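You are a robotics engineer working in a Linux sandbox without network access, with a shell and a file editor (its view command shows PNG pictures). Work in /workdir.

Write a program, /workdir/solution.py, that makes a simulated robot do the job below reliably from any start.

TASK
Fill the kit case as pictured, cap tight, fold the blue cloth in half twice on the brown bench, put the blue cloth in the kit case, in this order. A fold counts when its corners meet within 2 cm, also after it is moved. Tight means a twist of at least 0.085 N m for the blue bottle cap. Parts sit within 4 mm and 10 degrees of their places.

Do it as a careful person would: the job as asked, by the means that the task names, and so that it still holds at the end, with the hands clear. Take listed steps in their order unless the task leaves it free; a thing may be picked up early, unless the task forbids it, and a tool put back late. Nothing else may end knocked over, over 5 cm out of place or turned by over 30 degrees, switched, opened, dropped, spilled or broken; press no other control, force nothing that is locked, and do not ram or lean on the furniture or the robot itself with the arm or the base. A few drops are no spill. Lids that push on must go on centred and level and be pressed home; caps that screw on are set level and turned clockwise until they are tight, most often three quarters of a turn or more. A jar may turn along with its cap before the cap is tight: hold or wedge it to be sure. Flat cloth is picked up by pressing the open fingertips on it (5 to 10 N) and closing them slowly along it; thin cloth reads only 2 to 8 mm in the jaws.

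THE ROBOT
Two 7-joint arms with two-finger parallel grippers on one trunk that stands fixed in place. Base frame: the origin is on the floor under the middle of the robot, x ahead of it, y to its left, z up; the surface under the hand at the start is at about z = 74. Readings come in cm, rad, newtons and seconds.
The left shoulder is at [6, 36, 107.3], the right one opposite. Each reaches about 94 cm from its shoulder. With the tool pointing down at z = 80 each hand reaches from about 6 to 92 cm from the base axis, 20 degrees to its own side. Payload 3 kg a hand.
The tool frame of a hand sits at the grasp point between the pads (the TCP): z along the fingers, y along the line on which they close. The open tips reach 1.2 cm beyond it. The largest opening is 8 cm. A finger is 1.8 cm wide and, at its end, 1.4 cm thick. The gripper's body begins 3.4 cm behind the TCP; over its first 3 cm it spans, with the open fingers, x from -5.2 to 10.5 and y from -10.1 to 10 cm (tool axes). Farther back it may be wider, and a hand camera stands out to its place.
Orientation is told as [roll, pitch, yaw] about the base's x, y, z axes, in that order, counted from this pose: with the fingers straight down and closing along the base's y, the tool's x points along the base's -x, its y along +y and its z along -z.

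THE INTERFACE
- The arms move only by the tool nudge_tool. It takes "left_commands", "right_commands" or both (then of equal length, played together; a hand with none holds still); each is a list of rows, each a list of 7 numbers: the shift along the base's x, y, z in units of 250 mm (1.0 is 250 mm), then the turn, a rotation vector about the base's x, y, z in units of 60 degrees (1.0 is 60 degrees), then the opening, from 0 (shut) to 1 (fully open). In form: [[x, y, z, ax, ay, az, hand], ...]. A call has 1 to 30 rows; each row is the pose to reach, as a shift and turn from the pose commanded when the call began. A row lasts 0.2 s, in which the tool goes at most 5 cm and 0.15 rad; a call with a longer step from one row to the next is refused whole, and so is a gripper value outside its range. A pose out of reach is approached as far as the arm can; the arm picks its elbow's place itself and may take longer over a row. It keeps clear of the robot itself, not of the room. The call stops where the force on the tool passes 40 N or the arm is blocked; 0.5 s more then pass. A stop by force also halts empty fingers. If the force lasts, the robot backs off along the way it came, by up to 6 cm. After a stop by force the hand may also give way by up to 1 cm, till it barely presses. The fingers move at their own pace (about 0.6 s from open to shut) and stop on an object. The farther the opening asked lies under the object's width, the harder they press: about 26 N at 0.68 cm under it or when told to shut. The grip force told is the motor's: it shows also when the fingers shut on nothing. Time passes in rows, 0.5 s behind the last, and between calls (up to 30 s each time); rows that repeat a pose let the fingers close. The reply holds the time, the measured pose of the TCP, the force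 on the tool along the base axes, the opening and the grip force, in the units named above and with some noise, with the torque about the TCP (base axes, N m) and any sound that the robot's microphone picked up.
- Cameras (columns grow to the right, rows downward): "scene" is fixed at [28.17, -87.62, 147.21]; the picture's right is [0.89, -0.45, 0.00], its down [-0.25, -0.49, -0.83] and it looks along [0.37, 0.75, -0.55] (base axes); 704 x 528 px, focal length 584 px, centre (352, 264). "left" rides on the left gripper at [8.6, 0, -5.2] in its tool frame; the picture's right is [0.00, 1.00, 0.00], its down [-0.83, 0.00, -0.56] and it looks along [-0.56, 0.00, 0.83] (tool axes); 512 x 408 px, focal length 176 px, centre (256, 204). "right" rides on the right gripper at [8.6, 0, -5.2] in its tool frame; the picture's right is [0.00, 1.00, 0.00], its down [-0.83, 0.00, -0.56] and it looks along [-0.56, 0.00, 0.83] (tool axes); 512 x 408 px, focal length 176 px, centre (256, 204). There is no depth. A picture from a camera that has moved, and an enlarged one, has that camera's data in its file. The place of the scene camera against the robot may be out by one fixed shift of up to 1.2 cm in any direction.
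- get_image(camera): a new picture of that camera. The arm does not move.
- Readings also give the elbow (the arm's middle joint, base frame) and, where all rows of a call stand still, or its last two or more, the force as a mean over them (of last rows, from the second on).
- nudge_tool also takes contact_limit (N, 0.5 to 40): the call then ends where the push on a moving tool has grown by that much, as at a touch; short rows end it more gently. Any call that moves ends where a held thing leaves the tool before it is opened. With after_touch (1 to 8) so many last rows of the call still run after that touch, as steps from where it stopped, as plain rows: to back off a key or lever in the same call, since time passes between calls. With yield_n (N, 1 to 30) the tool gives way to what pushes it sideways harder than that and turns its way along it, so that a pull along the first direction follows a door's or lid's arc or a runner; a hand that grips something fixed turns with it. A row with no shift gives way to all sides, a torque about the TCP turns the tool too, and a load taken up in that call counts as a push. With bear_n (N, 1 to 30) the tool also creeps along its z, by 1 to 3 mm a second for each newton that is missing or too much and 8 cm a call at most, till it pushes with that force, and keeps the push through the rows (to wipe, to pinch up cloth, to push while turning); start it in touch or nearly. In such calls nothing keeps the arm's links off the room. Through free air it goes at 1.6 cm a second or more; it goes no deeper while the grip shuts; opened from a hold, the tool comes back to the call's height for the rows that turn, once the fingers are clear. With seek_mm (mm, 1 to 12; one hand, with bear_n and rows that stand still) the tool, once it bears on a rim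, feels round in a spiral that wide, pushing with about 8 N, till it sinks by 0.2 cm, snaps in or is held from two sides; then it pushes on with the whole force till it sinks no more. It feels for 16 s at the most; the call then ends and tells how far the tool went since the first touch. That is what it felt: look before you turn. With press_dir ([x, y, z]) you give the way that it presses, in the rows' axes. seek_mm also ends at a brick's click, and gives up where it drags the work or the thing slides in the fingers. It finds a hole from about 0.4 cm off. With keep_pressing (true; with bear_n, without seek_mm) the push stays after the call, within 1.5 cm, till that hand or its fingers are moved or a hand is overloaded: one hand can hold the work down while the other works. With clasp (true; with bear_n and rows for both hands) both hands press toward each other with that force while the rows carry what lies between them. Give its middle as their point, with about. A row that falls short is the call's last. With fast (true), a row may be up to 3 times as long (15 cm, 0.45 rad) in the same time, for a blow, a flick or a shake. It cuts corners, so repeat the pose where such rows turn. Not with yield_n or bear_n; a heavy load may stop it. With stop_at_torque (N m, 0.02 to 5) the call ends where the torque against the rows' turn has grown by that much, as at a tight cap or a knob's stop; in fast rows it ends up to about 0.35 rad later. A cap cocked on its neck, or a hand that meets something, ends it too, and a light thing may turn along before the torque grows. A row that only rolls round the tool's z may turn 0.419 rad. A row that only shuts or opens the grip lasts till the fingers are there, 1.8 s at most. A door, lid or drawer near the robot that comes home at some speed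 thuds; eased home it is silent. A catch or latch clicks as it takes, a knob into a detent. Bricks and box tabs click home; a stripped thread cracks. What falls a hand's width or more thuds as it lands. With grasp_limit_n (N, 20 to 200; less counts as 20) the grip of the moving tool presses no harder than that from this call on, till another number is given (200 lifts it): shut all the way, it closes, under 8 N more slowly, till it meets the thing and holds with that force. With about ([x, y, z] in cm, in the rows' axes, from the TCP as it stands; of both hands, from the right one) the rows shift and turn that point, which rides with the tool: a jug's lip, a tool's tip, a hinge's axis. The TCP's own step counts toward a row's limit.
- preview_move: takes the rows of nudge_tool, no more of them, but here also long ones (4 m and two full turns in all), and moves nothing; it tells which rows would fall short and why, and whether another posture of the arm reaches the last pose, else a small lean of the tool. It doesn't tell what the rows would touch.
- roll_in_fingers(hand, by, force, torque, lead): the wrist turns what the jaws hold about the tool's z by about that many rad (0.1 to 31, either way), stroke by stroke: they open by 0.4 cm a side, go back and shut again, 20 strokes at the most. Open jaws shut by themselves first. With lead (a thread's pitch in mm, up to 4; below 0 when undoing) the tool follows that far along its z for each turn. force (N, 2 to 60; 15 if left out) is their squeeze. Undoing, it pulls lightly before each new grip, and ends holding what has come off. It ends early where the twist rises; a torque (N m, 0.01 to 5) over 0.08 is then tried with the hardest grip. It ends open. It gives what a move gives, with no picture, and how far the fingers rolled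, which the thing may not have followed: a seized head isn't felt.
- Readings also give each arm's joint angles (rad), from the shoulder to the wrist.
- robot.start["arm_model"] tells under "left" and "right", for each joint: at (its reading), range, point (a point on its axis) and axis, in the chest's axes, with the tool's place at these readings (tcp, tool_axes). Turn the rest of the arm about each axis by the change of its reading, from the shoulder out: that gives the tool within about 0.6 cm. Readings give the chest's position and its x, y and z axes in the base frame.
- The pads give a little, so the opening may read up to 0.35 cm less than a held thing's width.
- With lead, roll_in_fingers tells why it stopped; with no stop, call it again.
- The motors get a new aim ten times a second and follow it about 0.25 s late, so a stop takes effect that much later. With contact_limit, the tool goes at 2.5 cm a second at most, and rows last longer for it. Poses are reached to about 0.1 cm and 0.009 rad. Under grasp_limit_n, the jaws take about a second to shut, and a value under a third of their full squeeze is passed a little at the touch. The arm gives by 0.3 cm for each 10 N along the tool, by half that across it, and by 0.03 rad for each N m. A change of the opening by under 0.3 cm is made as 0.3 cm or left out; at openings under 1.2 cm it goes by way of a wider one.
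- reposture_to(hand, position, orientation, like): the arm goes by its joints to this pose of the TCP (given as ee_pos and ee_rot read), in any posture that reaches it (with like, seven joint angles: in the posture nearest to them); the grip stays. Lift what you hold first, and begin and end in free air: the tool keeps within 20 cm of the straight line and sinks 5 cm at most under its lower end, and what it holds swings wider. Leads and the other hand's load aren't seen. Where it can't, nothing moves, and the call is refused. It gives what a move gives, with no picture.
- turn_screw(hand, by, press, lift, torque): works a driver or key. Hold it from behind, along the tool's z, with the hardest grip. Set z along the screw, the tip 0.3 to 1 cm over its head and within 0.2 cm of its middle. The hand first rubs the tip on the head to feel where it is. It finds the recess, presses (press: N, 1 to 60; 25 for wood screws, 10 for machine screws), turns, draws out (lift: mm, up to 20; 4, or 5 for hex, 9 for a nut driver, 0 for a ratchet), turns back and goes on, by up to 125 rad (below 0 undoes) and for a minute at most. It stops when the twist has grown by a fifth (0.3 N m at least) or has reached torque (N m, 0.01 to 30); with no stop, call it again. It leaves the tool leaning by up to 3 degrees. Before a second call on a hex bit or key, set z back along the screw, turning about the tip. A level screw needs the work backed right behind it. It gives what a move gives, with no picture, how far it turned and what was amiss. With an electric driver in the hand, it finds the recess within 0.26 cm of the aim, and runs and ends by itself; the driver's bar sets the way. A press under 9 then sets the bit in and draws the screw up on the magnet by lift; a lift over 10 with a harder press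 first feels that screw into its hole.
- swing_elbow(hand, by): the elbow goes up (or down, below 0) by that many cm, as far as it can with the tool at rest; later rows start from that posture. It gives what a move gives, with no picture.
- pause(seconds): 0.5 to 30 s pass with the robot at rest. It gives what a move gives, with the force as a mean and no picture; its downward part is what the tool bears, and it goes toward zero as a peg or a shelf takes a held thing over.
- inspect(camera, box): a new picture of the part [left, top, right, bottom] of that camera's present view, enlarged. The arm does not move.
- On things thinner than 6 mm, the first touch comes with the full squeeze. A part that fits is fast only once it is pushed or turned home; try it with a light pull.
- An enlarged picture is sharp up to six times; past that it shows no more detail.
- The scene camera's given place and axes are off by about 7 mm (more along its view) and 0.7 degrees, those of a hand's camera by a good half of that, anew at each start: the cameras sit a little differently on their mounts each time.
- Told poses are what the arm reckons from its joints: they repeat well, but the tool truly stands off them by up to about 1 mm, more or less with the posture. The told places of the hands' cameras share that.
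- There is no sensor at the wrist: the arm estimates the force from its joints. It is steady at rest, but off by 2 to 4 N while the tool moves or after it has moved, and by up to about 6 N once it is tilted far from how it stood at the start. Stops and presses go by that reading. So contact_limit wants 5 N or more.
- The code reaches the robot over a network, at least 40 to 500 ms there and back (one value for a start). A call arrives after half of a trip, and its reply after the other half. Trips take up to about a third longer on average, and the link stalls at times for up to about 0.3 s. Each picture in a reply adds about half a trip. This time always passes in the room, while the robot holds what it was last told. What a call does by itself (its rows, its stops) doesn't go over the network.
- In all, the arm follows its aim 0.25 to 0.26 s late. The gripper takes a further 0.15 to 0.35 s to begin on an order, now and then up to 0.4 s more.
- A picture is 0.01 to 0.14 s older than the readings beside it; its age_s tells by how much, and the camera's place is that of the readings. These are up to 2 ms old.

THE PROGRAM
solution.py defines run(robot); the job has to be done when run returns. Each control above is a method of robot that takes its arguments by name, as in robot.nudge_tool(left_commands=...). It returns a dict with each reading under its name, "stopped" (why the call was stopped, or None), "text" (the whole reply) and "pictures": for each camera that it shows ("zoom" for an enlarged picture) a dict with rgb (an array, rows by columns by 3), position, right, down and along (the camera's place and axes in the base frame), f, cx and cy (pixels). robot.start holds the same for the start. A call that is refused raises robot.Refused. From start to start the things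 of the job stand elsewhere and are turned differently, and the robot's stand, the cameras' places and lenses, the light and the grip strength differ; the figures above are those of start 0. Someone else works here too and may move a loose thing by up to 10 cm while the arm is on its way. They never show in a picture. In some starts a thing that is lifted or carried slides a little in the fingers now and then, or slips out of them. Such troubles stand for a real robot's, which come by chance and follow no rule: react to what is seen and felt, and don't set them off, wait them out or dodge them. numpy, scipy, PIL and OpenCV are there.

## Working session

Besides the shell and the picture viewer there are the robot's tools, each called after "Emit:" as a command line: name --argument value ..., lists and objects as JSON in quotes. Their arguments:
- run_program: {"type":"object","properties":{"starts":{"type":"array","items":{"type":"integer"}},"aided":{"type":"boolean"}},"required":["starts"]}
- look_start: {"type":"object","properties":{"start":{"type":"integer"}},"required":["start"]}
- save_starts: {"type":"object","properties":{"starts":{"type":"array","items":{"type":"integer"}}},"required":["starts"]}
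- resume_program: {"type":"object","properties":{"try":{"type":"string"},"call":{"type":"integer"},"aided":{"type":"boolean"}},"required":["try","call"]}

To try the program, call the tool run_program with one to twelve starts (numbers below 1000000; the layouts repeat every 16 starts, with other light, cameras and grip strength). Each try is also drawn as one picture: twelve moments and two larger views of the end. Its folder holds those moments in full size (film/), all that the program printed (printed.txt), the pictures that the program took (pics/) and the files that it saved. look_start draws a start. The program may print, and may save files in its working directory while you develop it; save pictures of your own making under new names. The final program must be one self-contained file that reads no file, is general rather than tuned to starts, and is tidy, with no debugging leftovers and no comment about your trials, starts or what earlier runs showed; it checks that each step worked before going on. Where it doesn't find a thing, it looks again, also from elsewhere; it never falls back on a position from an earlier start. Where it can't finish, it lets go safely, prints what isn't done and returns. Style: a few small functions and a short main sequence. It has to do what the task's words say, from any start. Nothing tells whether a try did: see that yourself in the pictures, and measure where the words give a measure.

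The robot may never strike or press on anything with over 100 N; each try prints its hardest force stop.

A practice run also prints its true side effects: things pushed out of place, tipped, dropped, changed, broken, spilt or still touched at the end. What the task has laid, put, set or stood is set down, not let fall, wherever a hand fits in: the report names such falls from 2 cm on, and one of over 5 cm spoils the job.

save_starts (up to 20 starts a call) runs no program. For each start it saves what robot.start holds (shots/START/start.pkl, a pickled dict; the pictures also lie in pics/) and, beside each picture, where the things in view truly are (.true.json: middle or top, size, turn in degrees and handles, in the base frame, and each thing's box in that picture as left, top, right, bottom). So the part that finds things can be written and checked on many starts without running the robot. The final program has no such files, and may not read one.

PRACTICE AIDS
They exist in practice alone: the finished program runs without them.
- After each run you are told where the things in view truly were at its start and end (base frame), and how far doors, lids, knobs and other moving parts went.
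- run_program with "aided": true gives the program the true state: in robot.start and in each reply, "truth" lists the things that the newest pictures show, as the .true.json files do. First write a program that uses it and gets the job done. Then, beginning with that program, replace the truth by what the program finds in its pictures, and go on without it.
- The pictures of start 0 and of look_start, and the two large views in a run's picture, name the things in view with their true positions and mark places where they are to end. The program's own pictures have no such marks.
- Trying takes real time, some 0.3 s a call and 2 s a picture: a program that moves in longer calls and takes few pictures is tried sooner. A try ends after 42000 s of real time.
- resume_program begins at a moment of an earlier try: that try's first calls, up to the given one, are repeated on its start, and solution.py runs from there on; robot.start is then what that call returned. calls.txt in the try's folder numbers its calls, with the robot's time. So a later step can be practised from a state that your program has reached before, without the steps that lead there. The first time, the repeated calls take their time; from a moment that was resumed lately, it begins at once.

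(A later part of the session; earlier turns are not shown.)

```bash
cd /workdir && cat src/d_kit.py
```

```text
# ---------------------------------------------------------------- finding the parts

PARTS = ("bottle", "cap", "pot", "lid", "brush")
HOLES = {"bottle": (6.5, 1.83), "pot": (-0.5, 2.0), "brush": (-7.0, 0.59)}  # place along the foam strip, radius
# Of each packed part: its hole, and a height over the case's floor at which a colour then shows.
PACKED = {"bottle": ("bottle", 7.2, "white"), "cap": ("bottle", 7.4, "navy"), "pot": ("pot", 4.3, "red"),
          "lid": ("pot", 4.6, "white"), "brush": ("brush", 3.0, "wood")}
REACH = 76.0      # from the shoulder, with the fingers down
LOW = 1.68        # least height of a slanting tool over the bench
MOUTHS = {"bottle": (4.49, 1.72, 0, "white"), "pot": (4.37, 1.7, 0, None)}  # the clearest edge of each in its hole
FEELERS = sorted(((0.07 * i, 0.09 * j) for i in range(-6, 7) for j in (0, 1, -1) if not j or abs(i) < 3),
                 key=lambda feeler: np.hypot(feeler[0], 2.5 * feeler[1]))


def clearance(name):
    """So high a part is carried that it drags on nothing, however far it slides in the fingers."""
    return max(THINGS[name].height - THINGS[name].grip + TIP + 0.4, 1.9)


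def box_gap(points, centre, yaw, back, front, half):
    """Signed distances from a rectangle that stands at centre and is turned by yaw."""
    along, across = (points - centre) @ way(yaw), (points - centre) @ way(yaw + 90)
    out = np.array([np.maximum(-back - along, along - front), abs(across) - half])
    return np.linalg.norm(np.maximum(out, 0), axis=0) + np.minimum(out.max(0), 0)


class Bench:
    """What has been seen on the bench."""

    def __init__(self, rig):
        self.rig = rig
        self.foam = None                 # latest sighting of the case's foam strip
        self.loose = dict.fromkeys(PARTS)  # places of the parts that are not yet in the case
        self.stand = None                # place of the brush's block
        self.blocked = []                # (place, yaw) with which the hand met something
        self.tall = np.empty((0, 3))     # points covered by the leaflet and other big pale things
        self.bare = np.empty((0, 3))     # points with bare bench all around

    def find_case(self):
        for x, y in ((46, -32), (62, -32), (32, -32), (46, -12), (46, -50), (54, -25)):
            self.rig.travel("right", at((x, y), 104), 0, 8)
            self.foam = spot(self.rig.look("right"), "foam")
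            if self.foam:
                return
        raise Failed("the kit case is not in sight")

    def measure_case(self):
        """Look at the foam strip from straight above."""
        self.rig.choose("right")
        for _ in range(4):
            before = self.foam
            self.rig.travel("right", at(before.place + 8 * way(before.yaw), 92), before.yaw, 8)
            self.foam = spot(self.rig.look("right"), "foam", before.place)
            if not self.foam:
                self.find_case()
            elif gap(self.foam.place, before.place) < 1:
                return
        raise Failed("the holes in the case cannot be made out")

    def hole(self, name):
        """The middle of the part's hole, on the case's floor."""
        return at(self.foam.place + HOLES[name][0] * way(self.foam.yaw + 90), FLOOR)

    def packed(self):
        return {name: self.hole(name) for name in HOLES if name not in self.loose}

    def level(self, name, place):
        """The height of what a loose part rests on at this place: the foam, the case's floor, its block or the bench."""
        for back, height in ((3, BENCH + THINGS["foam"].height), (23.7, FLOOR)):
            if box_gap(place, self.foam.place, self.foam.yaw, back, 3, 10.3) < 0:
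                return height
        return BENCH + 0.5 * (name == "brush" and self.stand is not None and gap(place, self.stand) < 2)

    def shows_packed(self, name):
        (hole, height, colour), view = PACKED[name], self.foam.view
        return np.mean(view.sample(view.masks[colour], self.hole(hole) + lathe((height, 0.3))) == 1) > 0.6

    def survey(self, hand, x, y):
        """Look down from a point given relative to the foam strip, and note what is there."""
        self.rig.travel(hand, within_reach(hand, at(self.foam.place + (x, y, 0), 104)), 0, 8)
        view, found = self.rig.look(hand), {}
        for name in self.loose:
            taken = [*found.values(), *self.packed().values()]
            fresh = [s for level in (BENCH, FLOOR, BENCH + THINGS["foam"].height)[:1 + 2 * (y < 20)] for s in sightings(view, name, level)
                     if self.level(None, s.place) == level and all(gap(s.place, p) > 2.5 for p in taken)]
            if fresh:
                found[name] = min(fresh, key=lambda s: s.error).place
        self.loose.update(found)
        if hand == "left":
            grid = np.stack(np.meshgrid(np.arange(15, 100.0), np.arange(-10, 70.0), BENCH, indexing="ij"), -1)[:, :, 0]
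            pale = cv2.medianBlur(np.uint8(view.sample(view.masks["pale"], grid) == 1), 5)
            brown = np.uint8(view.sample(view.brown, grid) == 1)
            self.tall = np.r_[self.tall, grid[cv2.morphologyEx(pale, cv2.MORPH_OPEN, np.ones((9, 9))) > 0]]
            self.bare = np.r_[self.bare, grid[cv2.erode(brown, np.ones((7, 7)), borderValue=0) > 0]]
        return found

    def search(self, name):
        for hand, x, y in (("left", -12, 58), ("left", 6, 58), ("left", -19, 42), ("left", -5, 36), ("left", -3, 72),
                           ("left", 14, 48), ("right", -14, 28), ("right", -12, 0), ("right", 2, 14), ("right", 2, -12)):
            self.rig.choose(hand)
            if name in self.survey(hand, x, y):
                return self.loose[name]
        raise Failed(f"the {name} is not in sight")

    def obstacles(self, name):
        """(points, radius, height) of everything but the named part."""
        things = [(p, THINGS[k].width / 2, THINGS[k].height + 0.5) for k, p in {**self.loose, **self.packed()}.items()
                  if k != name and p is not None]
        case = posed(np.array([(x, y, 0.0) for x in np.linspace(-22, 1.5, 9) for y in np.linspace(-9, 9, 7)]),
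                     self.foam.place, self.foam.yaw)
        return things + [(self.stand, 3.2, 2.5), (case, 2.3, RIM - BENCH), (self.tall, 0, 30)]

    def room(self, name, place, yaw):
        """The least gap between a hand that holds the part here and the things around."""
        thing, gaps = THINGS[name], [2.5]
        for points, radius, height in self.obstacles(name):
            boxes = [(1.2, 1.2, thing.width / 2 + 3.4)] * (height > thing.grip - 1.5)
            boxes += [(3.5, 3.5, 10.1), (10.5, 0, 3)] * (height > thing.grip + 3)
            gaps += [np.min(box_gap(points, place, yaw, *box), initial=9) - radius for box in boxes]
        return min(gaps)

    def best_yaw(self, hand, name, place):
        liked = azimuth(hand, place) + 20
        return max(liked + np.arange(-105, 121, 15), key=lambda yaw: self.room(name, place, yaw) - abs(yaw - liked) / 200
                   - 3 * sum(gap(p, place) < 2 and abs(y - yaw) < 20 for p, y in self.blocked))

    def free_place(self, name, hands, margin, reach=REACH):
        """A bare spot that these hands reach, if possible with this margin to things and to the bench's edge."""
        spots = np.unique(self.bare, axis=0)
        if not len(spots):
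            raise Failed(f"there is no room to set the {name} down")
        free = [cdist(spots, np.atleast_2d(points)).min(1, initial=99) - radius for points, radius, _ in self.obstacles(name)]
        merit = np.min(free, 0).clip(max=margin) + 0.2 * (spots[:, 0] - spots[:, 0].min()).clip(max=9)
        for hand in hands:
            away = np.linalg.norm((spots - shoulder(hand))[:, :2], axis=1)
            merit -= 5 * (away - reach + 1).clip(0) + (REACH + 29 - reach - away).clip(0) + away / 100
        return spots[merit.argmax()]

    def route(self, name, start, goal, yaws, free):
        """A way for the carried part's foot, as points and yaws: around other things rather than over them."""
        thing, routes, obstacles = THINGS[name], [], self.obstacles(name)[:-1]
        count, front = 3 + int(gap(start, goal) / 2 + abs(yaws[1] - yaws[0]) / 60), self.foam.place[0] - 24
        yaws, along = np.linspace(*yaws, count), np.linspace(0, 1, count)
        for share, aside in product((0.2, 0.4), (0, 5, -5, 10, -10, 15, -15)):
            points = start + np.outer(along, goal - start)
            points += np.outer(np.interp(along, (0, share, 1), (0, aside, 0)), way(bearing(goal - start) + 90))
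            heights = np.full(count, free)
            for (k, point), (others, radius, height) in product(enumerate(points), obstacles):
                for box, need in (((3.5, 3.5, thing.width / 2 + 3), height + (free if height <= 3 else 1.9)),
                                  ((5, 5, 12), height - thing.grip - 2.4), ((12, 0, 5), height - thing.grip - 2.4)):
                    if need > heights[k] and box_gap(others, point, yaws[k], *box).min() < radius:
                        heights[k] = need
            astray = abs(points[:, 0] - points[:, 0].clip(min(front, start[0], goal[0]), max(start[0], goal[0]))).max()
            points[:, 2] = [BENCH + (heights - 1.5 * abs(np.arange(count) - k)).max() for k in range(count)]
            routes.append((points[:, 2].sum() + 0.3 * abs(aside) + 50 * astray, points))
        return [points for _, points in sorted(routes, key=lambda route: route[0])], yaws

    def locate(self, hand, name):
        """Hover over the part and measure it; gives the sighting and the yaw to take it with, or None."""
        place, yaw = self.loose[name], self.best_yaw(hand, name, self.loose[name])
        middle, swings = place + 0.6 * THINGS[name].height * Z, [0, -70, 70]
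        for _ in range(6):
            least = azimuth(hand, place) - 90
            ahead = 3 * way(yaw) * (cdist([place], self.tall).min(initial=99) > 14)
            self.rig.travel(hand, within_reach(hand, at(middle + ahead, HOVER)), np.clip(yaw + swings[0], least, least + 240), 8)
            view = self.rig.look(hand, middle, 12 if swings[0] else 8)
            seen = spot(view, name, place, self.level(name, place))
            if not seen:
                swings.pop(0)
                if swings:
                    continue
                break
            self.loose[name], place, before = seen.place, seen.place, middle
            middle = place + 0.6 * THINGS[name].height * (way(seen.yaw) if seen.lying else Z)
            yaw = least + (seen.yaw - least) % 180 if seen.lying else self.best_yaw(hand, name, place)
            if gap(middle, before) < 1.5:
                on_cloth = np.mean(view.sample(view.masks["blue"], place + lathe((0, 3))) == 1) > 0.4
                return seen._replace(place=place + 0.15 * on_cloth * Z), yaw
        self.loose[name] = None
        return None


# ---------------------------------------------------------------- handling the parts

def keep(rig, hand, name):
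    if not 0.4 * THINGS[name].width < rig.width(hand) < THINGS[name].width + 0.45 or "left the tool" in (rig.state["stopped"] or ""):
        raise Slipped(f"the {name} is not in the fingers")


def lower(rig, hand, z):
    """Go straight down to z or till something is touched; gives the height reached."""
    rig.go(hand, at(rig.aim[hand][0], z), step=0.25, contact_limit=6)
    return rig.pose(hand)[0][2]


def grasp(bench, hand, name, seen, yaw):
    """Shut the fingers on the part; gives its foot relative to the tool, in tool axes."""
    rig, thing = bench.rig, THINGS[name]
    goal = seen.place + (thing.grip * way(seen.yaw) + max(thing.width / 2, 1.35) * Z if seen.lying else thing.grip * Z)
    rig.travel(hand, within_reach(hand, at(goal, HOVER - 2)), yaw, thing.width + 2)
    if rig.move({hand: [(goal + above * Z, None, None) for above in (clearance(name) + 0.7, 0.2)]}, contact_limit=8):
        bench.blocked.append((seen.place, yaw))
        raise Slipped(f"the hand cannot get at the {name}")
    rig.settle(hand, goal, facing(yaw))
    rig.go(hand, opening=0)
    keep(rig, hand, name)
    position, rotation = rig.pose(hand)
    return rotation.inv().apply(seen.place - position) * (1, 0, 1)


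def carry(bench, hand, name, foot, place, yaw, free):
    """Carry the held part, with this much free under it, till its foot is over the place."""
    rig, goal = bench.rig, place - facing(yaw).apply(foot) + free * Z
    start = rig.aim[hand][0]
    routes, yaws = bench.route(name, start, goal, (rig.yaw(hand), yaw), free)
    reached = [gap(p, shoulder(hand)) for p in (start, goal)]
    points = min(routes, key=lambda route: not all(min(32, *reached) - 0.1 < gap(p, shoulder(hand)) < max(REACH, *reached) + 0.1 for p in route))
    points = points + foot[2] * Z
    lift = [(p, None, 0) for p in (start + 0.4 * Z, at(start, max(points[0, 2], start[2] + 0.4)))]
    stopped = rig.move({hand: lift + [(p, facing(y), 0) for p, y in zip(points[1:], yaws[1:])]}, step=2.6)
    keep(rig, hand, name)
    if "force" in stopped:
        raise Slipped(f"the way of the {name} is blocked")
    rig.settle(hand, goal, facing(yaw))
    keep(rig, hand, name)


def check_hold(rig, hand, name, foot):
    """Look at the held part; gives the picture, the way from the tool to the part's foot, and its tilt if it shows."""
    position, rotation = rig.pose(hand)
    view = rig.look(hand, position - Z, 8)
    seen, tilt = see_held(view, name, position, position + rotation.apply(foot))
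    return view, seen - position, tilt


def unload(rig, hand):
    """Draw back from a press till the hand barely touches."""
    rig.go(hand, rig.aim[hand][0] + 0.033 * max(rig.state[hand + "_contact_force"][2], 0) * Z)
    rig.sync(hand)


def let_go(rig, hand, name):
    """Open gently, back out along the fingers and rise."""
    width = THINGS[name].width
    rig.move({hand: [(None, None, width + more) for more in (-0.2, 0.3, 0.8, 1.5, 2)]})
    rig.sync(hand)
    clear = rig.aim[hand][0] - 5 * rig.aim[hand][1].apply(Z)
    rig.move({hand: [(clear, None, None), (at(clear, HOVER), None, None)]}, step=2)


def set_down(bench, hand, name, foot):
    """Stand the held part on a free spot that both hands reach, righting it if it has swung in the fingers."""
    rig, place = bench.rig, bench.free_place(name, SIDE, 8)
    yaw = bench.best_yaw(hand, name, place)
    carry(bench, hand, name, foot, place, yaw, clearance(name))
    _, down, tilt = check_hold(rig, hand, name, foot)
    righting = pitch(way(yaw), np.clip(tilt, -25, 25) if tilt and abs(tilt) > 3.5 and name in HOLES else 0)
    goal = place - righting.apply(down)
    rig.go(hand, goal + 0.8 * Z, righting * facing(yaw), step=1)
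    lower(rig, hand, goal[2] - 0.3)
    keep(rig, hand, name)
    let_go(rig, hand, name)
    bench.loose[name] = place


def quarter_turn(rig, hand, name, grip, yaw, toward, rest):
    """Take the part aslant and swing it so that its side toward the yaw (1) or away from it (-1) comes up."""
    first, sweep = 51 if toward > 0 else -32, np.interp(rest, (LOW, 2.4), (83, 90))
    level, slant, swung = (pitch(way(yaw), angle) * facing(yaw) for angle in (0, first, first - toward * sweep))
    rig.go(hand, opening=THINGS[name].width + 0.8, rows=3, hold=1)
    rig.move({hand: [(rig.aim[hand][0] + 0.2 * Z, level, None), (grip + 0.2 * Z, level, None), (None, slant, None)]}, step=1)
    rig.settle(hand, grip, slant)
    rig.go(hand, opening=0)
    rig.move({hand: [(grip + Z, slant, 0), (at(grip, BENCH + rest + 1.2), level, 0), (None, swung, 0)]}, step=1.5)
    keep(rig, hand, name)
    rig.go(hand, at(grip, BENCH + max(rest - 0.4 * (rest > 3), LOW)), step=0.12, contact_limit=6)


def stand_up(bench, hand, name, seen, yaw):
    """Lay a fallen part in a clear spot and swing it upright, by way of its side if it is upside down."""
    rig, thing = bench.rig, THINGS[name]
    place, below = bench.free_place(name, [hand], 14, reach=64), grasp(bench, hand, name, seen, yaw) * Z
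    toward = np.sign(way(yaw) @ way(seen.yaw)) if seen.lying else 1
    yaw, axis = azimuth(hand, place) - 90, max(thing.width / 2, LOW)
    carry(bench, hand, name, below, place, yaw, 2.5)
    lower(rig, hand, BENCH + below[2])
    if not seen.lying:
        high = max(thing.height / 2, LOW)
        quarter_turn(rig, hand, name, place + high * Z, yaw, 1, max(thing.width / 2 + 0.2, LOW))
        place = place + (high - thing.height + thing.grip) * way(yaw)
    quarter_turn(rig, hand, name, place + axis * Z, yaw, toward, max(thing.grip, LOW))
    let_go(rig, hand, name)
    bench.loose[name] = place


def fetch(bench, name):
    """Get the part upright into the right hand; gives its foot in tool axes."""
    fallen = False
    for _ in range(8):
        place = bench.search(name) if bench.loose[name] is None else bench.loose[name]
        reach = REACH + 4 * (gap(place, shoulder("left")) < 31)
        use_left = gap(place, shoulder("right")) > reach or fallen and 31 < gap(place, shoulder("left")) < REACH - 6
        hand = "left" if use_left else "right"
        bench.rig.choose(hand)
        seen, yaw = bench.locate(hand, name) or (None, None)
        if seen is None:
            continue
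        askew = seen.lying or upside_down(name, seen)
        if askew and (use_left or fallen):
            stand_up(bench, hand, name, seen, yaw)
        elif use_left:
            set_down(bench, hand, name, grasp(bench, hand, name, seen, yaw))
        elif not askew and gap(seen.place, shoulder(hand)) < reach + 1:
            return grasp(bench, hand, name, seen, yaw)
        fallen = askew and not (use_left or fallen)
    raise Failed(f"the {name} could not be picked up")


def seat(bench, name, foot, base, edge, height, depth):
    """Set the held part into or onto the thing with this edge, feeling around at this height till it sinks by depth."""
    rig, yaw = bench.rig, bench.foam.yaw + 90
    carry(bench, "right", name, foot, base + height * Z, yaw, clearance(name))
    for feelers in (FEELERS[:7], FEELERS):
        view, down, tilt = check_hold(rig, "right", name, foot)
        base, clearly = see_seat(view, [edge], base)
        if tilt is None or abs(tilt) > (5 if name in HOLES else 12) or clearly < 0.25:
            break
        middle = base + height * Z - down
        for along, across in feelers:
            point = middle + along * way(yaw) + across * way(yaw + 90) + 0.5 * Z
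            if rig.go("right", point, facing(yaw), contact_limit=8):
                break
            rig.settle("right", point, facing(yaw))
            reached = lower(rig, "right", middle[2] - depth - 0.5)
            keep(rig, "right", name)
            if reached < middle[2] - 0.6 * depth:
                return True
            rig.go("right", point)
        rig.go("right", rig.aim["right"][0] + 1.5 * Z)
    return False


def insert(bench, name, foot):
    """Stand the bottle, the pot or the brush in its hole."""
    depth = BENCH + THINGS["foam"].height - FLOOR
    return seat(bench, name, foot, bench.hole(name), (depth, HOLES[name][1], 0, None), depth, depth)


def put_on(bench, name, foot, depth):
    """Set the cap on the bottle or the lid on the pot."""
    jar = PACKED[name][0]
    return seat(bench, name, foot, bench.hole(jar), MOUTHS[jar], THINGS[jar].height, depth)


def tight(rig):
    """Does the pressed cap resist a short turn with well over the twist asked for?"""
    return "torque" in rig.go("right", None, spin(Z, -6) * rig.aim["right"][1], rows=3, bear_n=22, stop_at_torque=0.13)


def screw_on(bench, name, foot):
    """Turn the cap home in strokes, pressing down so that the bottle does not turn along."""
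    rig = bench.rig
    if not put_on(bench, name, foot, 0.9):
        return False
    start = at(rig.pose("right")[0], FLOOR + THINGS["bottle"].height + 0.4)
    for stroke in range(7):
        if stroke:
            rig.move({"right": [(None, facing(yaw), 4) for yaw in (35, 140)]}, turn=0.145)
            rig.settle("right", start - min(0.15 * stroke, 0.4) * Z, facing(140))
            rig.go("right", opening=0)
        rig.move({"right": [(None, None, 0)] * 4 + [(None, facing(yaw), 0) for yaw in (35, -70)]}, turn=0.145, bear_n=20)
        keep(rig, "right", name)
        done = stroke >= 2 and tight(rig) and tight(rig)
        unload(rig, "right")
        if done:
            return True
        rig.go("right", opening=4)
    raise Failed("the cap is not tight")


def press_on(bench, name, foot):
    """Press the lid onto the pot till it clicks."""
    rig = bench.rig
    rig.sounds = ""
    if not put_on(bench, name, foot, 0.55):
        return False
    for force in (28, 30):
        if "snap" not in rig.sounds and "click" not in rig.sounds:
            rig.go("right", rows=12, bear_n=force)
            unload(rig, "right")
    return "snap" in rig.sounds or "click" in rig.sounds


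def retake(bench, name):
    """Take up a part that has come to its place by a slip, so as to set it properly."""
    jar = PACKED[name][0]
    place = bench.hole(jar) + (name != jar) * (THINGS[jar].height - THINGS[name].height / 2) * Z
    return grasp(bench, "right", name, Sighting(0, place, 0, False, None, None), bench.foam.yaw + 90)


def pack(bench, name, put_home):
    """Fetch a part and put it home; after a slip, find it again and start over."""
    take = fetch
    for _ in range(14):
        try:
            foot = take(bench, name)
            home = put_home(bench, name, foot)
            if home:
                let_go(bench.rig, "right", name)
                bench.loose[name] = None
            else:
                set_down(bench, "right", name, foot)
        except Slipped as trouble:
            print(f"Trying again: {trouble}.")
            bench.rig.withdraw()
            home, bench.loose[name] = False, None
        bench.measure_case()
        take = retake if bench.shows_packed(name) else fetch
        if home and take is retake:
            del bench.loose[name]
            return
    raise Failed(f"the {name} is not in its place")


def look_around(rig):
    """Find the case and the parts, and true up both hand cameras on them."""
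    bench = Bench(rig)
    rig.park("left")
    for _ in range(3):
        bench.find_case()
        if rig.calibrate("right", "foam", bench.foam.place, ((-90, 4, 100), (-90, 1, 90), (0, 8, 91), (90, 1, 90), (90, 4, 100))):
            break
    bench.measure_case()
    rig.park("right")
    for _ in range(3):
        bench.survey("left", 6, 58)
        if rig.calibrate("left", "pot", bench.search("pot"), ((-45, -3, 97), (-90, 1, 91), (0, -6, 91), (90, 1, 91), (0, 6, 91))):
            break
    bench.stand = bench.search("brush")
    for name in PARTS:
        if bench.loose[name] is None:
            bench.search(name)
    return bench


def fill_case(bench):
    for name, finish in zip(PARTS, (insert, screw_on, insert, press_on, insert)):
        pack(bench, name, finish)
```

```bash
cd /workdir && cat src/e_cloth.py
```

```text
# ---------------------------------------------------------------- the cloth

CLOTH, BUNDLE, COMPARTMENT = 30.3, (15.8, 15.8), 20.7  # sides of the spread cloth, the folded one and its place in the case
# For so many layers: the jaws' opening, how deep they press, how far they first drag, and how high the edge lies.
PINCHES = {1: (4.5, 0, 0, 0.1), 2: (5, 0.12, 0, 0.3), 4: (8, 0.35, 0.9, 0.8)}

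P = dict(skew=-4.6, ahead=4.05, side=0, more=0.95, s3=5.6, out=1.2, t3=-0.5, asides=(4, 3.2, 4.6), blind=0, ease=0.06, slant=10)
def HOOK(*a): pass


def area(rim):
    return cv2.contourArea(np.float32(rim[:, :2]))


def cloth_rim(bench, view, height):
    """Points along the cloth's outline in this view, taken to lie at this height over the bench."""
    mask = cv2.morphologyEx(np.uint8(view.masks["blue"] & (view.warm < -0.25)), cv2.MORPH_OPEN, np.ones((3, 3)))
    contours = cv2.findContours(mask, cv2.RETR_EXTERNAL, cv2.CHAIN_APPROX_NONE)[0]
    rims = [view.point(contour[:, 0] + 0.5, BENCH + height) for contour in contours]
    rims = [rim for rim in rims if area(rim) > 20 and rim[:, 0].mean() > bench.foam.place[0] - 30]
    if not rims:
        raise Slipped("the cloth is not in sight")
    return max(rims, key=area)


def corner(rim, angle):
    """Where the outermost edges meet at the corner that points along way(angle)."""
    depth = rim @ way(angle)
    near = rim[depth > depth.max() - 3]
    return at(sum(way(a) * (near @ way(a)).max() for a in (angle - 45, angle + 45)), BENCH)


def edge(rim, near, inward):
    """Where a finger that comes along this line first meets the cloth."""
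    met = rim[abs((rim - near) @ np.cross(Z, inward)) < 1.3]
    if not len(met):
        raise Slipped("the cloth is not where it was")
    return near + inward * ((met - near) @ inward).min()


Patch = namedtuple("Patch", "middle yaw size rim view")


def survey_cloth(bench, near, size, height):
    """Look straight down on the cloth, which should be of about this size; gives the rectangle around it."""
    rig, z = bench.rig, 82 + 0.8 * max(size)
    rig.choose("right")
    for shift in (0 * X, 0 * X, 0 * X, 12 * Y, 10 * X, -12 * Y, 0 * X):
        rig.travel("right", within_reach("right", at(near + shift + (9 - (z - BENCH) / 4) * X, z)), 0, 8)
        with suppress(Slipped):
            view = rig.look("right")
            rim = cloth_rim(bench, view, height)
            middle, _, angle = cv2.minAreaRect(np.float32(rim[:, :2]))
            yaw, moved, near = (angle + 45) % 90 - 45, gap(middle, near + shift), at(middle, BENCH)
            sides = np.array([np.ptp(rim @ way(yaw + a)) for a in (0, 90)])
            if moved < 2.5 and abs(sides - size).max() < 3.5:
                return Patch(near, yaw, sides, rim, view)
    raise Failed("the cloth does not lie as it should")


def tips(point, height, rotation, opening=0):
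    """The waypoint that has the fingertips at this height over the point."""
    return at(point, BENCH + height) - TIP * rotation.apply(Z), rotation, opening


def touch(rig, hand, point, rotation, opening):
    """Set the fingertips down lightly on the cloth that lies at this point; gives the tool's height."""
    rig.move({hand: [(point + height * Z, rotation, opening) for height in (7.5, 6.5)]})
    rig.go(hand, point + 2 * Z, contact_limit=10)
    rig.go(hand, point + 0.7 * Z, step=0.1, contact_limit=5)
    if rig.pose(hand)[0][2] > point[2] + 2.2 or gap(rig.pose(hand)[0], point) > 0.7:
        raise Slipped("the fingers cannot get at the cloth")
    return rig.pose(hand)[0][2]


def pinch(rig, hand, outside, inward, rotation, span, depth, drag):
    """One finger drags the top layer inward and pins it while the other sweeps the edge up against it; gives the pinned point."""
    pin, opening = outside + (span + drag) * inward, span
    z = touch(rig, hand, outside + span / 2 * inward, rotation, span)
    if drag:
        rig.go(hand, at(outside + span / 2 * inward, z), hold=1)
        rig.go(hand, at(pin - span / 2 * inward, z), step=0.2)
    for ease in np.arange(0, 0.2, 0.025):
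        closing = [(at(pin - w / 2 * inward, z - depth + ease), rotation, w) for w in np.linspace(opening, 0, 2 + int(2 * opening))]
        if not rig.move({hand: closing}, hold=3, contact_limit=min(14 + 40 * depth, 25)):
            break
        opening = rig.width(hand)
    rig.go(hand, at(pin, z + 0.3), rotation, 0, hold=2)
    return pin


def unjam(rig, hand):
    """Let a kink that holds the jaws apart spring up, and shut them a little higher."""
    rig.go(hand, opening=rig.width(hand) + 0.5)
    rig.go(hand, rig.aim[hand][0] + 0.35 * Z)
    rig.go(hand, opening=0)


def unroll(rig, hand, pin, outward, rotation):
    """Let go of a pinched edge and brush it out flat."""
    rig.go(hand, *tips(pin + 2.25 * outward, 1.5, rotation, 4), rows=4, hold=2)
    rig.move({hand: [tips(pin + beyond * outward, height, rotation, 4) for beyond, height in ((4.25, 1.2), (4.25, 4), (0, 11))]}, step=1.2)


def catch(bench, hand, near, aim, inward, rotation, layers):
    """Look closely at the cloth and pinch it where aim(rim) says, deeper after each miss."""
    rig, (span, depth, drag, height), thickest = bench.rig, PINCHES[layers], 0.55 + 0.075 * layers
    for deeper in (0, 0.04, 0.08, 0.12):
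        rig.travel(hand, within_reach(hand, at(near + 2 * inward, 86)), bearing(rotation.apply(-X)), span)
        outside = aim(cloth_rim(bench, rig.look(hand, near, 9), height))
        if gap(outside, near) > 3.5:
            raise Slipped("the cloth is not where it was")
        pin = pinch(rig, hand, outside, inward, rotation, span, depth + deeper, drag)
        if rig.width(hand) > thickest:
            unjam(rig, hand)
        if 0.16 < rig.width(hand) <= thickest and (deeper or layers != P.get('redo')):
            return pin
        rig.go(hand, *tips(pin - 0.5 * inward, 1.3, pitch(inward, -12) * rotation), rows=4)
        unroll(rig, hand, pin - 0.5 * inward, -inward, rotation)
    raise Slipped("the fingers do not catch the cloth")


def keep_cloth(rig, *hands):
    if min(map(rig.width, hands)) < 0.08:
        raise Slipped("the cloth is not in the fingers")


def find_flat_cloth(bench):
    """Find the spread cloth, and slide it away from the robot if its near corners are out of the hands' reach."""
    rig, near = bench.rig, bench.foam.place + (-8, 30, 0)
    for _ in range(3):
        cloth = survey_cloth(bench, near, (CLOTH, CLOTH), 0.1)
        if all(gap(corner(cloth.rim, cloth.yaw + 135 * k), shoulder(hand)) > 27 for hand, k in SIDE.items()):
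            return cloth
        near, point = cloth.middle + 8 * X, cloth.middle + 11 * way(cloth.yaw)
        rig.travel("right", at(point, HOVER), cloth.yaw)
        rig.go("right", at(point + 8 * X, touch(rig, "right", point, facing(cloth.yaw), 8) - 0.1), step=0.5, contact_limit=20)
    raise Failed("the cloth is out of reach")


def lead(rig, half, points, opening=0, **options):
    """Lead both hands, this far to either side, through (middle, height, yaw, lean) points."""
    rig.move({hand: [tips(middle + k * half * way(yaw + 90), height, pitch(way(yaw), lean) * facing(yaw - 90 * k), opening)
                     for middle, height, yaw, lean in points] for hand, k in SIDE.items()}, **options)
    if not opening:
        keep_cloth(rig, *SIDE)


def lay_edge(rig, half, place, yaw):
    """Draw the held edge toward the robot, down to this place, and let it unroll."""
    def stages(*points):
        return [(place + ahead * way(yaw), height, yaw, lean) for ahead, height, lean in points]

    lead(rig, half, stages((4, 4.5, 15), (1.5, 2.8, 20), (0, 1.5, 20)), step=1.5)
    lead(rig, half, stages((-2.75, 1.7, 10)), 5, rows=4, hold=2)
    lead(rig, half, stages((-5.5, 1, 0), (-5.5, 5, 0), (-3, 14, 0)), 5, step=1.5)


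def lay_lower_half(bench, half, start, yaw):
    """Let the held cloth hang free and lay its lower half down; gives that half's corners, or spreads the cloth out again."""
    rig, drop = bench.rig, CLOTH - 3
    foot = at((max(bench.foam.place[0] - 22, 30), bench.foam.place[1] + 30.5), BENCH)
    aims = [foot + k * CLOTH / 2 * Y for k in SIDE.values()]

    def stages(*points):
        return [(foot + ahead * X, height, 0, lean) for ahead, height, lean in points]

    lead(rig, half, [(start, 15, yaw, 0), (start, drop + 3, yaw, 0), *stages((-3, drop + 3, 0))], step=2.5, hold=6)
    lead(rig, half, stages((0, drop, 0), (9, drop - 4, 0), (22, drop - 17, 0), (14, 8, 10)), step=2)
    with suppress(Slipped):
        ends = [corner(cloth_rim(bench, rig.look(hand, aim, 9), 0.1), 135 * SIDE[hand]) for hand, aim in zip(SIDE, aims)]
        HOOK(rig, ends, foot, half)
        if gap(*ends) > CLOTH - 0.6 and max(map(gap, ends, aims)) < 3 and not P.pop('spread', 0):
            return ends
    lead(rig, half, stages((10, 15, 0), (10, drop + 3, 0), (24, drop + 3, 0)), step=2.5, hold=6)
    lead(rig, half, stages((24, drop + 1, 0), (16, drop - 4, 0), (4, 8, 10)), step=2)
    lay_edge(rig, half, foot - 3 * X, 0)
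    raise Slipped("the cloth does not lie flat")


def fold_toward_robot(bench):
    """Lift the cloth by its near corners, lay its lower half down and draw the upper half back over it."""
    rig, cloth = bench.rig, find_flat_cloth(bench)
    u, v, pins = way(cloth.yaw), way(cloth.yaw + 90), []
    for hand, k in reversed(SIDE.items()):
        def aim(rim):
            return corner(rim, cloth.yaw + 135 * k) - 0.5 * u - 2.5 * k * v
        pins.append(catch(bench, hand, aim(cloth.rim), aim, u, pitch(u, -1) * facing(cloth.yaw - 90 * k), 1))
    half = gap(*pins) / 2
    lead(rig, half, [(sum(pins) / 2, 3, cloth.yaw, 0)], step=2.5)
    ends = lay_lower_half(bench, half, sum(pins) / 2 + 4 * u, cloth.yaw)
    yaw = bearing(ends[0] - ends[1]) - 90 + P['skew']
    lay_edge(rig, half, sum(ends) / 2 + P['ahead'] * way(yaw), yaw)
    return sum(ends) / 2 + CLOTH / 4 * way(yaw)


def near_corners(bench, cloth):
    """The two corners toward the robot, left one first, each seen from straight above."""
    ends = []
    for angle in (cloth.yaw + 135, cloth.yaw - 135):
        rough = corner(cloth.rim, angle)
        bench.rig.travel("left", at(rough + LENS[0] * way(cloth.yaw), 86), cloth.yaw, 8)
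        ends.append(corner(cloth_rim(bench, bench.rig.look("left", rough - 3 * way(angle), 9), 0.3), angle))
    return ends


def turn_over(rig, pin, hinge, v):
    """Swing the pinched edge up over the hinge, draw it taut along v as it comes down, and let it unroll."""
    rotation, radius = facing(bearing(v) - 90), gap(pin, hinge) - 0.5
    end = hinge + (radius + P['more']) * v

    def stage(point, height, lean):
        return tips(point, height, pitch(v, lean) * rotation)

    rig.move({"left": [stage(hinge - radius * way(angle)[0] * v, 0.45 + radius * way(angle)[1], lean)
                       for angle, lean in ((15, -10), (30, -25), (50, -35), (70, -35), (90, -30))]}, step=1.5)
    keep_cloth(rig, "left")
    rig.move({"left": [stage(end - short * v, height, lean) for short, height, lean in
                       ((9, 9.5, -15), (6.5, 8, 0), (4, 5.5, 10), (2, 3.5, 15), (0.5, 2.5, 15), (0, 1.3, 12))]}, step=1.5)
    unroll(rig, "left", end, v, rotation)


def fold_leftward(bench, middle):
    """Take both layers at the right end and turn them over onto the left end."""
    rig, cloth = bench.rig, survey_cloth(bench, middle, (CLOTH / 2, CLOTH), 0.3)
    rig.choose("left")
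    ends = near_corners(bench, cloth)
    v = unit(ends[0] - ends[1])
    u = np.cross(v, Z)
    hinge, near = sum(ends) / 2 + 8 * u, ends[1] + 8 * u
    pin = catch(bench, "left", near, lambda rim: edge(rim, near, v) - 0.4 * v, v, pitch(v, -1.5) * facing(bearing(u)), 2)
    turn_over(rig, pin, hinge, v)
    return smooth(bench, hinge + CLOTH / 4 * v)


def smooth(bench, middle):
    """Pat the bundle's loose corners down; gives its middle."""
    bundle = survey_cloth(bench, middle, BUNDLE, 0.5)
    point = corner(bundle.rim, bundle.yaw + 135) - 2.8 * way(bundle.yaw + 135)
    bench.rig.move({"right": [tips(point, height, facing(0), 1.5) for height in (7, 5, 4, 3, 2, 1.5)]})
    bench.rig.go("right", *tips(point, 0.35, facing(0), 1.5), step=0.2, hold=2, contact_limit=8)
    return bundle.middle


def shortfall(bundle):
    """How far the top layer's loose edge lies short of the layers under it, as told by its shadow."""
    tip, backs = at(corner(bundle.rim, bundle.yaw + 135), bundle.rim[0, 2]), np.arange(3, -0.5, -0.04)
    lines = tip + np.outer(np.arange(1, 2.6, 0.04), way(bundle.yaw))[:, None] - np.outer(backs, way(bundle.yaw + 90))
    shade = cv2.blur(np.log(bundle.view.sample(bundle.view.light, lines)), (3, 9))
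    return np.median(((abs(shade[:, 5:] - shade[:, :-5]) > 0.06) * backs[5:]).max(1))


def even_out(bench, home):
    """Spread the fingers on the stowed bundle till its top layer covers the others; gives the bundle."""
    rig, bundle = bench.rig, survey_cloth(bench, home, BUNDLE, 0.9)
    for k, aside in enumerate(P['asides']):
        yaw = bundle.yaw - P['slant']
        u, v = way(yaw), way(yaw + 90)
        if shortfall(bundle) < 0.5 and k >= P['blind']:
            break
        point = edge(bundle.rim, at(bundle.middle - aside * u, FLOOR), v) + 4.2 * v
        z = touch(rig, "right", point, facing(yaw), 4)
        rig.go("right", at(point + 1.25 * v, z + P['ease']), opening=6.5, rows=8, hold=3)
        bundle = survey_cloth(bench, home, BUNDLE, 0.9)
    return bundle


def stow(bench, middle):
    """Take the bundle at its last crease, trail its loose edges over the rim and lay it on the case's floor."""
    bench.measure_case()
    rig, yaw, bundle = bench.rig, bench.foam.yaw, survey_cloth(bench, middle, BUNDLE, 0.5)
    u, v, taken = way(bundle.yaw), way(bundle.yaw + 90), facing(bundle.yaw)
    near = corner(bundle.rim, bundle.yaw + 135) + P["s3"] * u - CLOTH / 2 * v
    pin = catch(bench, "right", near, lambda rim: edge(rim, near, v) - P["out"] * v, v, pitch(v, P["t3"]) * taken, 4)
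    home, trail = bench.foam.place - 13.35 * way(yaw), way(yaw + 90)
    end = home + spin(Z, yaw - bundle.yaw).apply(pin - bundle.middle) - 2.2 * trail

    def over(behind, height, lean, opening=0):
        return tips(end + behind * trail, height, pitch(trail, lean) * facing(yaw), opening)

    rig.move({"right": [tips(pin, 3, taken), tips(pin + 2.5 * v, 11.5, taken), over(16.5, 11.5, 0)]}, step=1.5)
    keep_cloth(rig, "right")
    rig.move({"right": [over(12.5, 6, 0), over(5, 5, 0), over(1, 3, 12), over(0, 2.4, 12)]}, step=1.2)
    rig.go("right", *over(-3, 2.4, 12, 7), rows=4, hold=2)
    rig.go("right", *over(-3, 12, 0, 7), step=1.5)
    if box_gap(even_out(bench, home).rim, home, yaw, *[COMPARTMENT / 2] * 3).max() > 1:
        raise Failed("the cloth hangs over the case's rim")
```

```bash
cd /workdir && ls runs | tail -15; cat dev/b.sh dev/f.sh dev/c1.sh dev/k.sh; cat dev/pp.py; cat dev/u.py dev/full.py dev/v.py
```

```text
160_start29
160_start44
161_start295
162_start298
162_start299
162_start300
162_start301
162_start302
162_start303
162_start306
162_start307
162_start309
162_start310
162_start311
162_start312
cd /workdir/src; cat a_head.py b_see.py c_rig.py d_kit.py e_cloth.py z_main.py ../dev/dbg.py ../dev/dbc.py $(for f in "$@"; do echo ../dev/$f.py; done) > ../solution.py; python3 -m py_compile ../solution.py
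cd /workdir; sh dev/c1.sh $1 | grep -v Trying | sed 's/=0\./=./g; s/\/0\././g'; sh dev/k.sh $1 'SEAT|LYING|NONE|tight|Stopped|reach|Trying|CAL' 100 | sed 's/Trying again: the \(.*\) is not in the fingers./slip:\1/; s/=0\./=./g; s/\/0\././g' | awk '/^==/{printf "\n"; n=split($0,a," "); for(i=2;i<=n;i++){if(a[i]=="shut"){printf "%s %s ",a[i+1],a[i+2]; break}; if(a[i]!="seats")printf "%s ",a[i]}; next}{printf "; %s",$0}' | sed 's/  */ /g'; grep -l Traceback runs/$1_*/printed.txt
cd /workdir; date; python3 dev/d2.py $1 | while read v s rest; do echo "$v $s $(grep F1 runs/$1_start$s/log.txt | cut -d' ' -f3-5,7-9) $rest"; done; grep -E "FAIL|STOP|Trying" runs/$1_*/log.txt | sed 's/runs.[0-9]*_start//; s/.log.txt:[0-9]*//; s/  */ /g' | cut -c1-110; grep -c LAY runs/$1_*/log.txt | grep -v ':1'
cd /workdir; for d in $(ls -d runs/$1_* | sort -t t -k3 -n); do echo "== ${d##*start} seats $(grep -i '  seat' $d/log.txt | awk '{printf "%s ", $5}') shut $(grep '  shut' $d/log.txt | awk '{printf "%s ", $NF}')"; grep -vE '  shut|  seat|locate.*\] -?[0-9]* $' $d/log.txt | grep -E "${2:-.}" | cut -d' ' -f2- | cut -c1-${3:-140}; done
import sys,glob,cv2,numpy as np
W=int(sys.argv[1]); cols=1600//W; ims=[]
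for a in sys.argv[2:]:
    r,k=a.split(':')
    d=glob.glob(f'/workdir/runs/{r.replace("_","_start")}')[0]
    for i in k.split(','):
        if i[0]=='f': f=sorted(glob.glob(d+'/film/*.png')+glob.glob(d+'/film/*.jpg'))[int(i[1:])]
        else:
            calls=[l.split() for l in open(d+'/calls.txt')]; n=sum(1 for c in calls if int(c[0])<=int(i) and c[-1] in('inspect','get_image'))
            f=[f for f in sorted(glob.glob(d+'/pics/*.png'),key=lambda f:int(f.split('/')[-1].split('_')[0])) if '/000_' not in f][n-1]
        im=cv2.resize(cv2.imread(f),(W,W*4//5),interpolation=cv2.INTER_AREA); cv2.putText(im,r+':'+i,(3,14),0,.5,(0,255,255),1); ims.append(im)
cols=min(cols,len(ims))
while len(ims)%cols: ims.append(ims[0]*0)
cv2.imwrite('/workdir/tmp/a.png',np.vstack([np.hstack(ims[i:i+cols]) for i in range(0,len(ims),cols)]))

def HOOK(rig, ends, foot, half):
    c = OC(); HELD['c'] = c; mm = lambda a: ' '.join('%d' % round(10 * x) for x in a)
    print('LAY', mm(ends[0][:2] - foot[:2] - (0, 15.15)), mm(ends[1][:2] - foot[:2] + (0, 15.15))); HELD['s'] = 'half %.1f laid %s | %s seen %s | %s held %s | %s' % (half, mm((c[3] - foot)[:3] - (0, 15, 0)), mm((c[2] - foot)[:3] + (0, 15, 0)), mm((ends[0] - c[3])[:2]), mm((ends[1] - c[2])[:2]), mm(c[0] - rig.pose('left')[0]), mm(c[1] - rig.pose('right')[0]))
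def _f1(r, b, near, size, h):
    if h == 0.3:
        c = OC(); mm = lambda a: ' '.join('%d' % round(10 * x) for x in a)
        print('F1 L', mm(c[0] - c[3]), 'R', mm(c[1] - c[2]), 'size %.1f' % r.size[0], 'drag', mm((c - HELD['c'])[[3, 2], 0]), HELD['s'])
wrap(None, 'survey_cloth', _f1)

def _pk(r, b, h, near, aim, inward, rot, layers):
    if layers == 4: S2('pinched')
wrap(None, 'catch', _pk)

VS = [dict(s3=4.4, blind=1), dict(s3=4.4, blind=1, ease=0.08, redo=1), dict(redo=2, spread=1)]
def run(robot):
    rig = Rig(robot); bench = look_around(rig)
    v = VS[VAR % len(VS)]; P.update(v); print('variant', VAR % len(VS))
    try: attempt(stow, bench, attempt(fold_leftward, bench, attempt(fold_toward_robot, bench)))
    except Failed as e: return print('FAILED', e)
def _pk(r, b, h, near, aim, inward, rot, layers):
    if layers == 4: b.rig.look(h, r, 8); S2('pinched')
wrap(None, 'catch', _pk)
```

```bash
cd /workdir && d=$(ls -d runs/162*302*); echo $d; cat $d/printed.txt | cut -c1-250 | tail -60; ls $d/pics | tail -30
```

```text
runs/162_start302
394_zoom.json
394_zoom.png
396_zoom.json
396_zoom.png
400_zoom.json
400_zoom.png
411_zoom.json
411_zoom.png
424_zoom.json
424_zoom.png
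428_zoom.json
428_zoom.png
430_zoom.json
430_zoom.png
432_zoom.json
432_zoom.png
435_zoom.json
435_zoom.png
437_zoom.json
437_zoom.png
439_zoom.json
439_zoom.png
443_zoom.json
443_zoom.png
447_zoom.json
447_zoom.png
450_zoom.json
450_zoom.png
454_zoom.json
454_zoom.png
```

```bash
cd /workdir && d=runs/162_start302; ls $d; cat $d/log.txt | cut -c1-200; cat dev/dbg.py
```

```text
calls.txt
film
film.png
log.txt
pics
printed.txt
solution.py
56 locate #34 left bottle [-0.04  0.02] -32 
66 STOP #42 stopped in row 21 (left hand): the held thing left the tool; the commanded pose is now the measured one
72 Trying again: the bottle is not in the fingers.
85   NOT PACKED bottle [48.9, 6.4, 75.8] tilt 90 yaw -25.0
92 search #52 bottle [-0.68 -2.69]
103 locate #58 right bottle [1.92 3.12] 60 LYING -119
122 locate #68 left bottle [1.63 3.07] -116 LYING -116
169 locate #94 left bottle [0.04 0.04] 35 
178 STOP #102 stopped in row 14 (left hand): the held thing left the tool; the commanded pose is now the measured one
182 Trying again: the bottle is not in the fingers.
190   NOT PACKED bottle [43.7, 33.6, 75.7] tilt 90 yaw 86.0
196 search #110 bottle [2.75 0.15]
204 locate #116 left bottle [-3.63  0.12] -2 LYING -2
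254 locate #139 left bottle [ 0.02 -0.05] 35 
270   #151 left hand out of reach, approached as far as the arm can: row 3 (row 3: joint 4 at its end (1 is at the shoulder); short by 0.7 cm and 0.0 rad)
272   #152 left hand out of reach, approached as far as the arm can: row 2 (row 2: the arm would meet the robot's body; short by 0.5 cm and 0.0 rad)
288 locate #158 right bottle [0.01 0.02] 86 
317   seat bottle True 1 [78.79] [0.02 0.  ] 0.50
336 locate #187 right cap [-0.01 -0.05] 88 
345 STOP #193 stopped in row 24 (right hand): the held thing left the tool; the commanded pose is now the measured one
351 Trying again: the cap is not in the fingers.
362   NOT PACKED cap [41.9, -3.2, 74.9] tilt 0 yaw -62.0
378 locate #207 right cap [0.76 0.42] 26 LYING 207
391 locate #212 left cap [ 0.1  -0.02] -27 
429 locate #233 right cap [-0.09 -0.06] 86 
459   seat cap True 2 [82.93 82.06] [-0.03 -0.16] 1.17
517 locate #283 left pot [ 0.04 -0.03] 20 
557 locate #303 right pot [ 0. -0.] 86 
568 STOP #311 stopped in row 18 (right hand): the held thing left the tool; the commanded pose is now the measured one
572 Trying again: the pot is not in the fingers.
579   NOT PACKED pot [29.2, -4.0, 76.2] tilt 0 yaw 143.0
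603 locate #328 right pot [-0.04 -0.05] 164 
613 STOP #336 stopped in row 6 (right hand): the held thing left the tool; the commanded pose is now the measured one
615 Trying again: the pot is not in the fingers.
623   NOT PACKED pot [31.6, -4.2, 76.2] tilt 1 yaw 134.0
648 locate #354 right pot [0.04 0.07] 41 
672   seat pot True 1 [78.57] [ 0.05 -0.09] 0.60
684   NOT PACKED pot [49.5, -32.7, 76.5] tilt 0 yaw -173.0
735 Stopped, as the pot is not in sight. Not done: filling the case, the first fold, the second fold, putting the cloth in the case.


import os, builtins, functools
_log = open('log.txt', 'w'); TRUTH = {}; RIG = []
import re; VAR = int((re.findall(r'start(\d+)', os.getcwd()) or [0])[-1])//16
np.set_printoptions(precision=2, suppress=True, linewidth=200)
def print(*a): builtins.print('%.0f' % RIG[0].state['clock'] if RIG else '', *a, file=_log, flush=True)
def _note(r):
    for t in r.get('truth') or []:
        if 'centre' in t and t['name'] != 'brush block': TRUTH[t['name'].split()[-1]] = t
class Spy:
    def __init__(s, robot): s.r = robot; s.start = robot.start; s.Refused = robot.Refused; s.n = 0; _note(robot.start)
    def __getattr__(s, name):
        def call(**kw):
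            r = getattr(s.r, name)(**kw); _note(r); s.n += 1
            st = r.get('stopped') or ''
            if st and 'as much as was asked' not in st and 'torque grew' not in st: print('STOP #%d' % s.n, st[:130])
            for l in r['text'].split('\n'):
                if l.startswith('heard') or 'out of reach' in l or 'seek_mm' in kw and ('felt' in l or 'sank' in l or 'seek' in l): print('  #%d' % s.n, l[:170])
            return r
        return call
_init = Rig.__init__
def _i(s, robot): _init(s, Spy(robot)); RIG.append(s)
Rig.__init__ = _i
def wrap(owner, name, after=None, before=None):
    f = getattr(owner, name) if owner else globals()[name]
    def g(*a, **k):
        if before: before(*a)
        r = f(*a, **k)
        if after: after(r, *a)
        return r
    setattr(owner, name, g) if owner else globals().__setitem__(name, g)
def terr(n, p): return (p[:2]-TRUTH[n]['centre'][:2]) if n in TRUTH else p[:2]
def tstate(n): return '%s %s tilt %s yaw %s' % (n, TRUTH[n]['centre'], TRUTH[n]['tilt'], TRUTH[n]['yaw']) if n in TRUTH else n
HELD = {}
wrap(Rig, 'calibrate', lambda r, s, h, *a: r or print('CAL FAILED', h))
wrap(Bench, 'search', lambda r, s, n: TRUTH and np.abs(terr(n, r)).max() > 1 and print('search #%d' % s.rig.robot.n, n, terr(n, r)))
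wrap(Bench, 'locate', lambda r, s, h, n: print('locate #%d' % s.rig.robot.n, h, n, *(('NONE', tstate(n)) if r is None else (terr(n, r[0].place), int(r[1]), 'LYING %.0f' % r[0].yaw if r[0].lying else ''))))
def _hold(r, rig, h, n, foot):
    p, R = rig.pose(h); d = R.inv().apply(r[1]) - foot
    if r[2] is None or abs(r[2]) > 3.5 or abs(d).max() > 0.25: print('  HOLD #%d' % rig.robot.n, n, d, r[2], *(('true', R.inv().apply(TRUTH[n]['centre']-p)+THINGS[n].height/2*Z-foot, TRUTH[n]['tilt']) if TRUTH else ()))
wrap(None, 'check_hold', _hold)
LOWS = []; SEEN = []
wrap(None, 'lower', lambda r, *a: LOWS.append(r))
wrap(None, 'see_seat', lambda r, v, e, p: SEEN.append('%s %.2f' % ((r[0]-p)[:2], r[1])))
wrap(None, 'seat', lambda r, b, n, *a: print('  seat' if r and len(LOWS) < 4 else '  SEAT', n, r, len(LOWS), np.array(LOWS[-3:]), SEEN[-1]), lambda *a: LOWS.clear())
wrap(None, 'tight', lambda r, rig: r or print('  tight', r, rig.pose('right')[0]))
wrap(Bench, 'shows_packed', lambda r, s, n: r or print('  NOT PACKED', tstate(n)))
def _j(r, s, h):
    j = np.array(s.state[h + '_joint angles'])
    if max(abs(j[2]), abs(j[4])) > 0.7 and not np.allclose(HELD.get(h, 0), j, atol=.25): print('  JOINTS #%d' % s.robot.n, h, j); HELD[h] = j
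```

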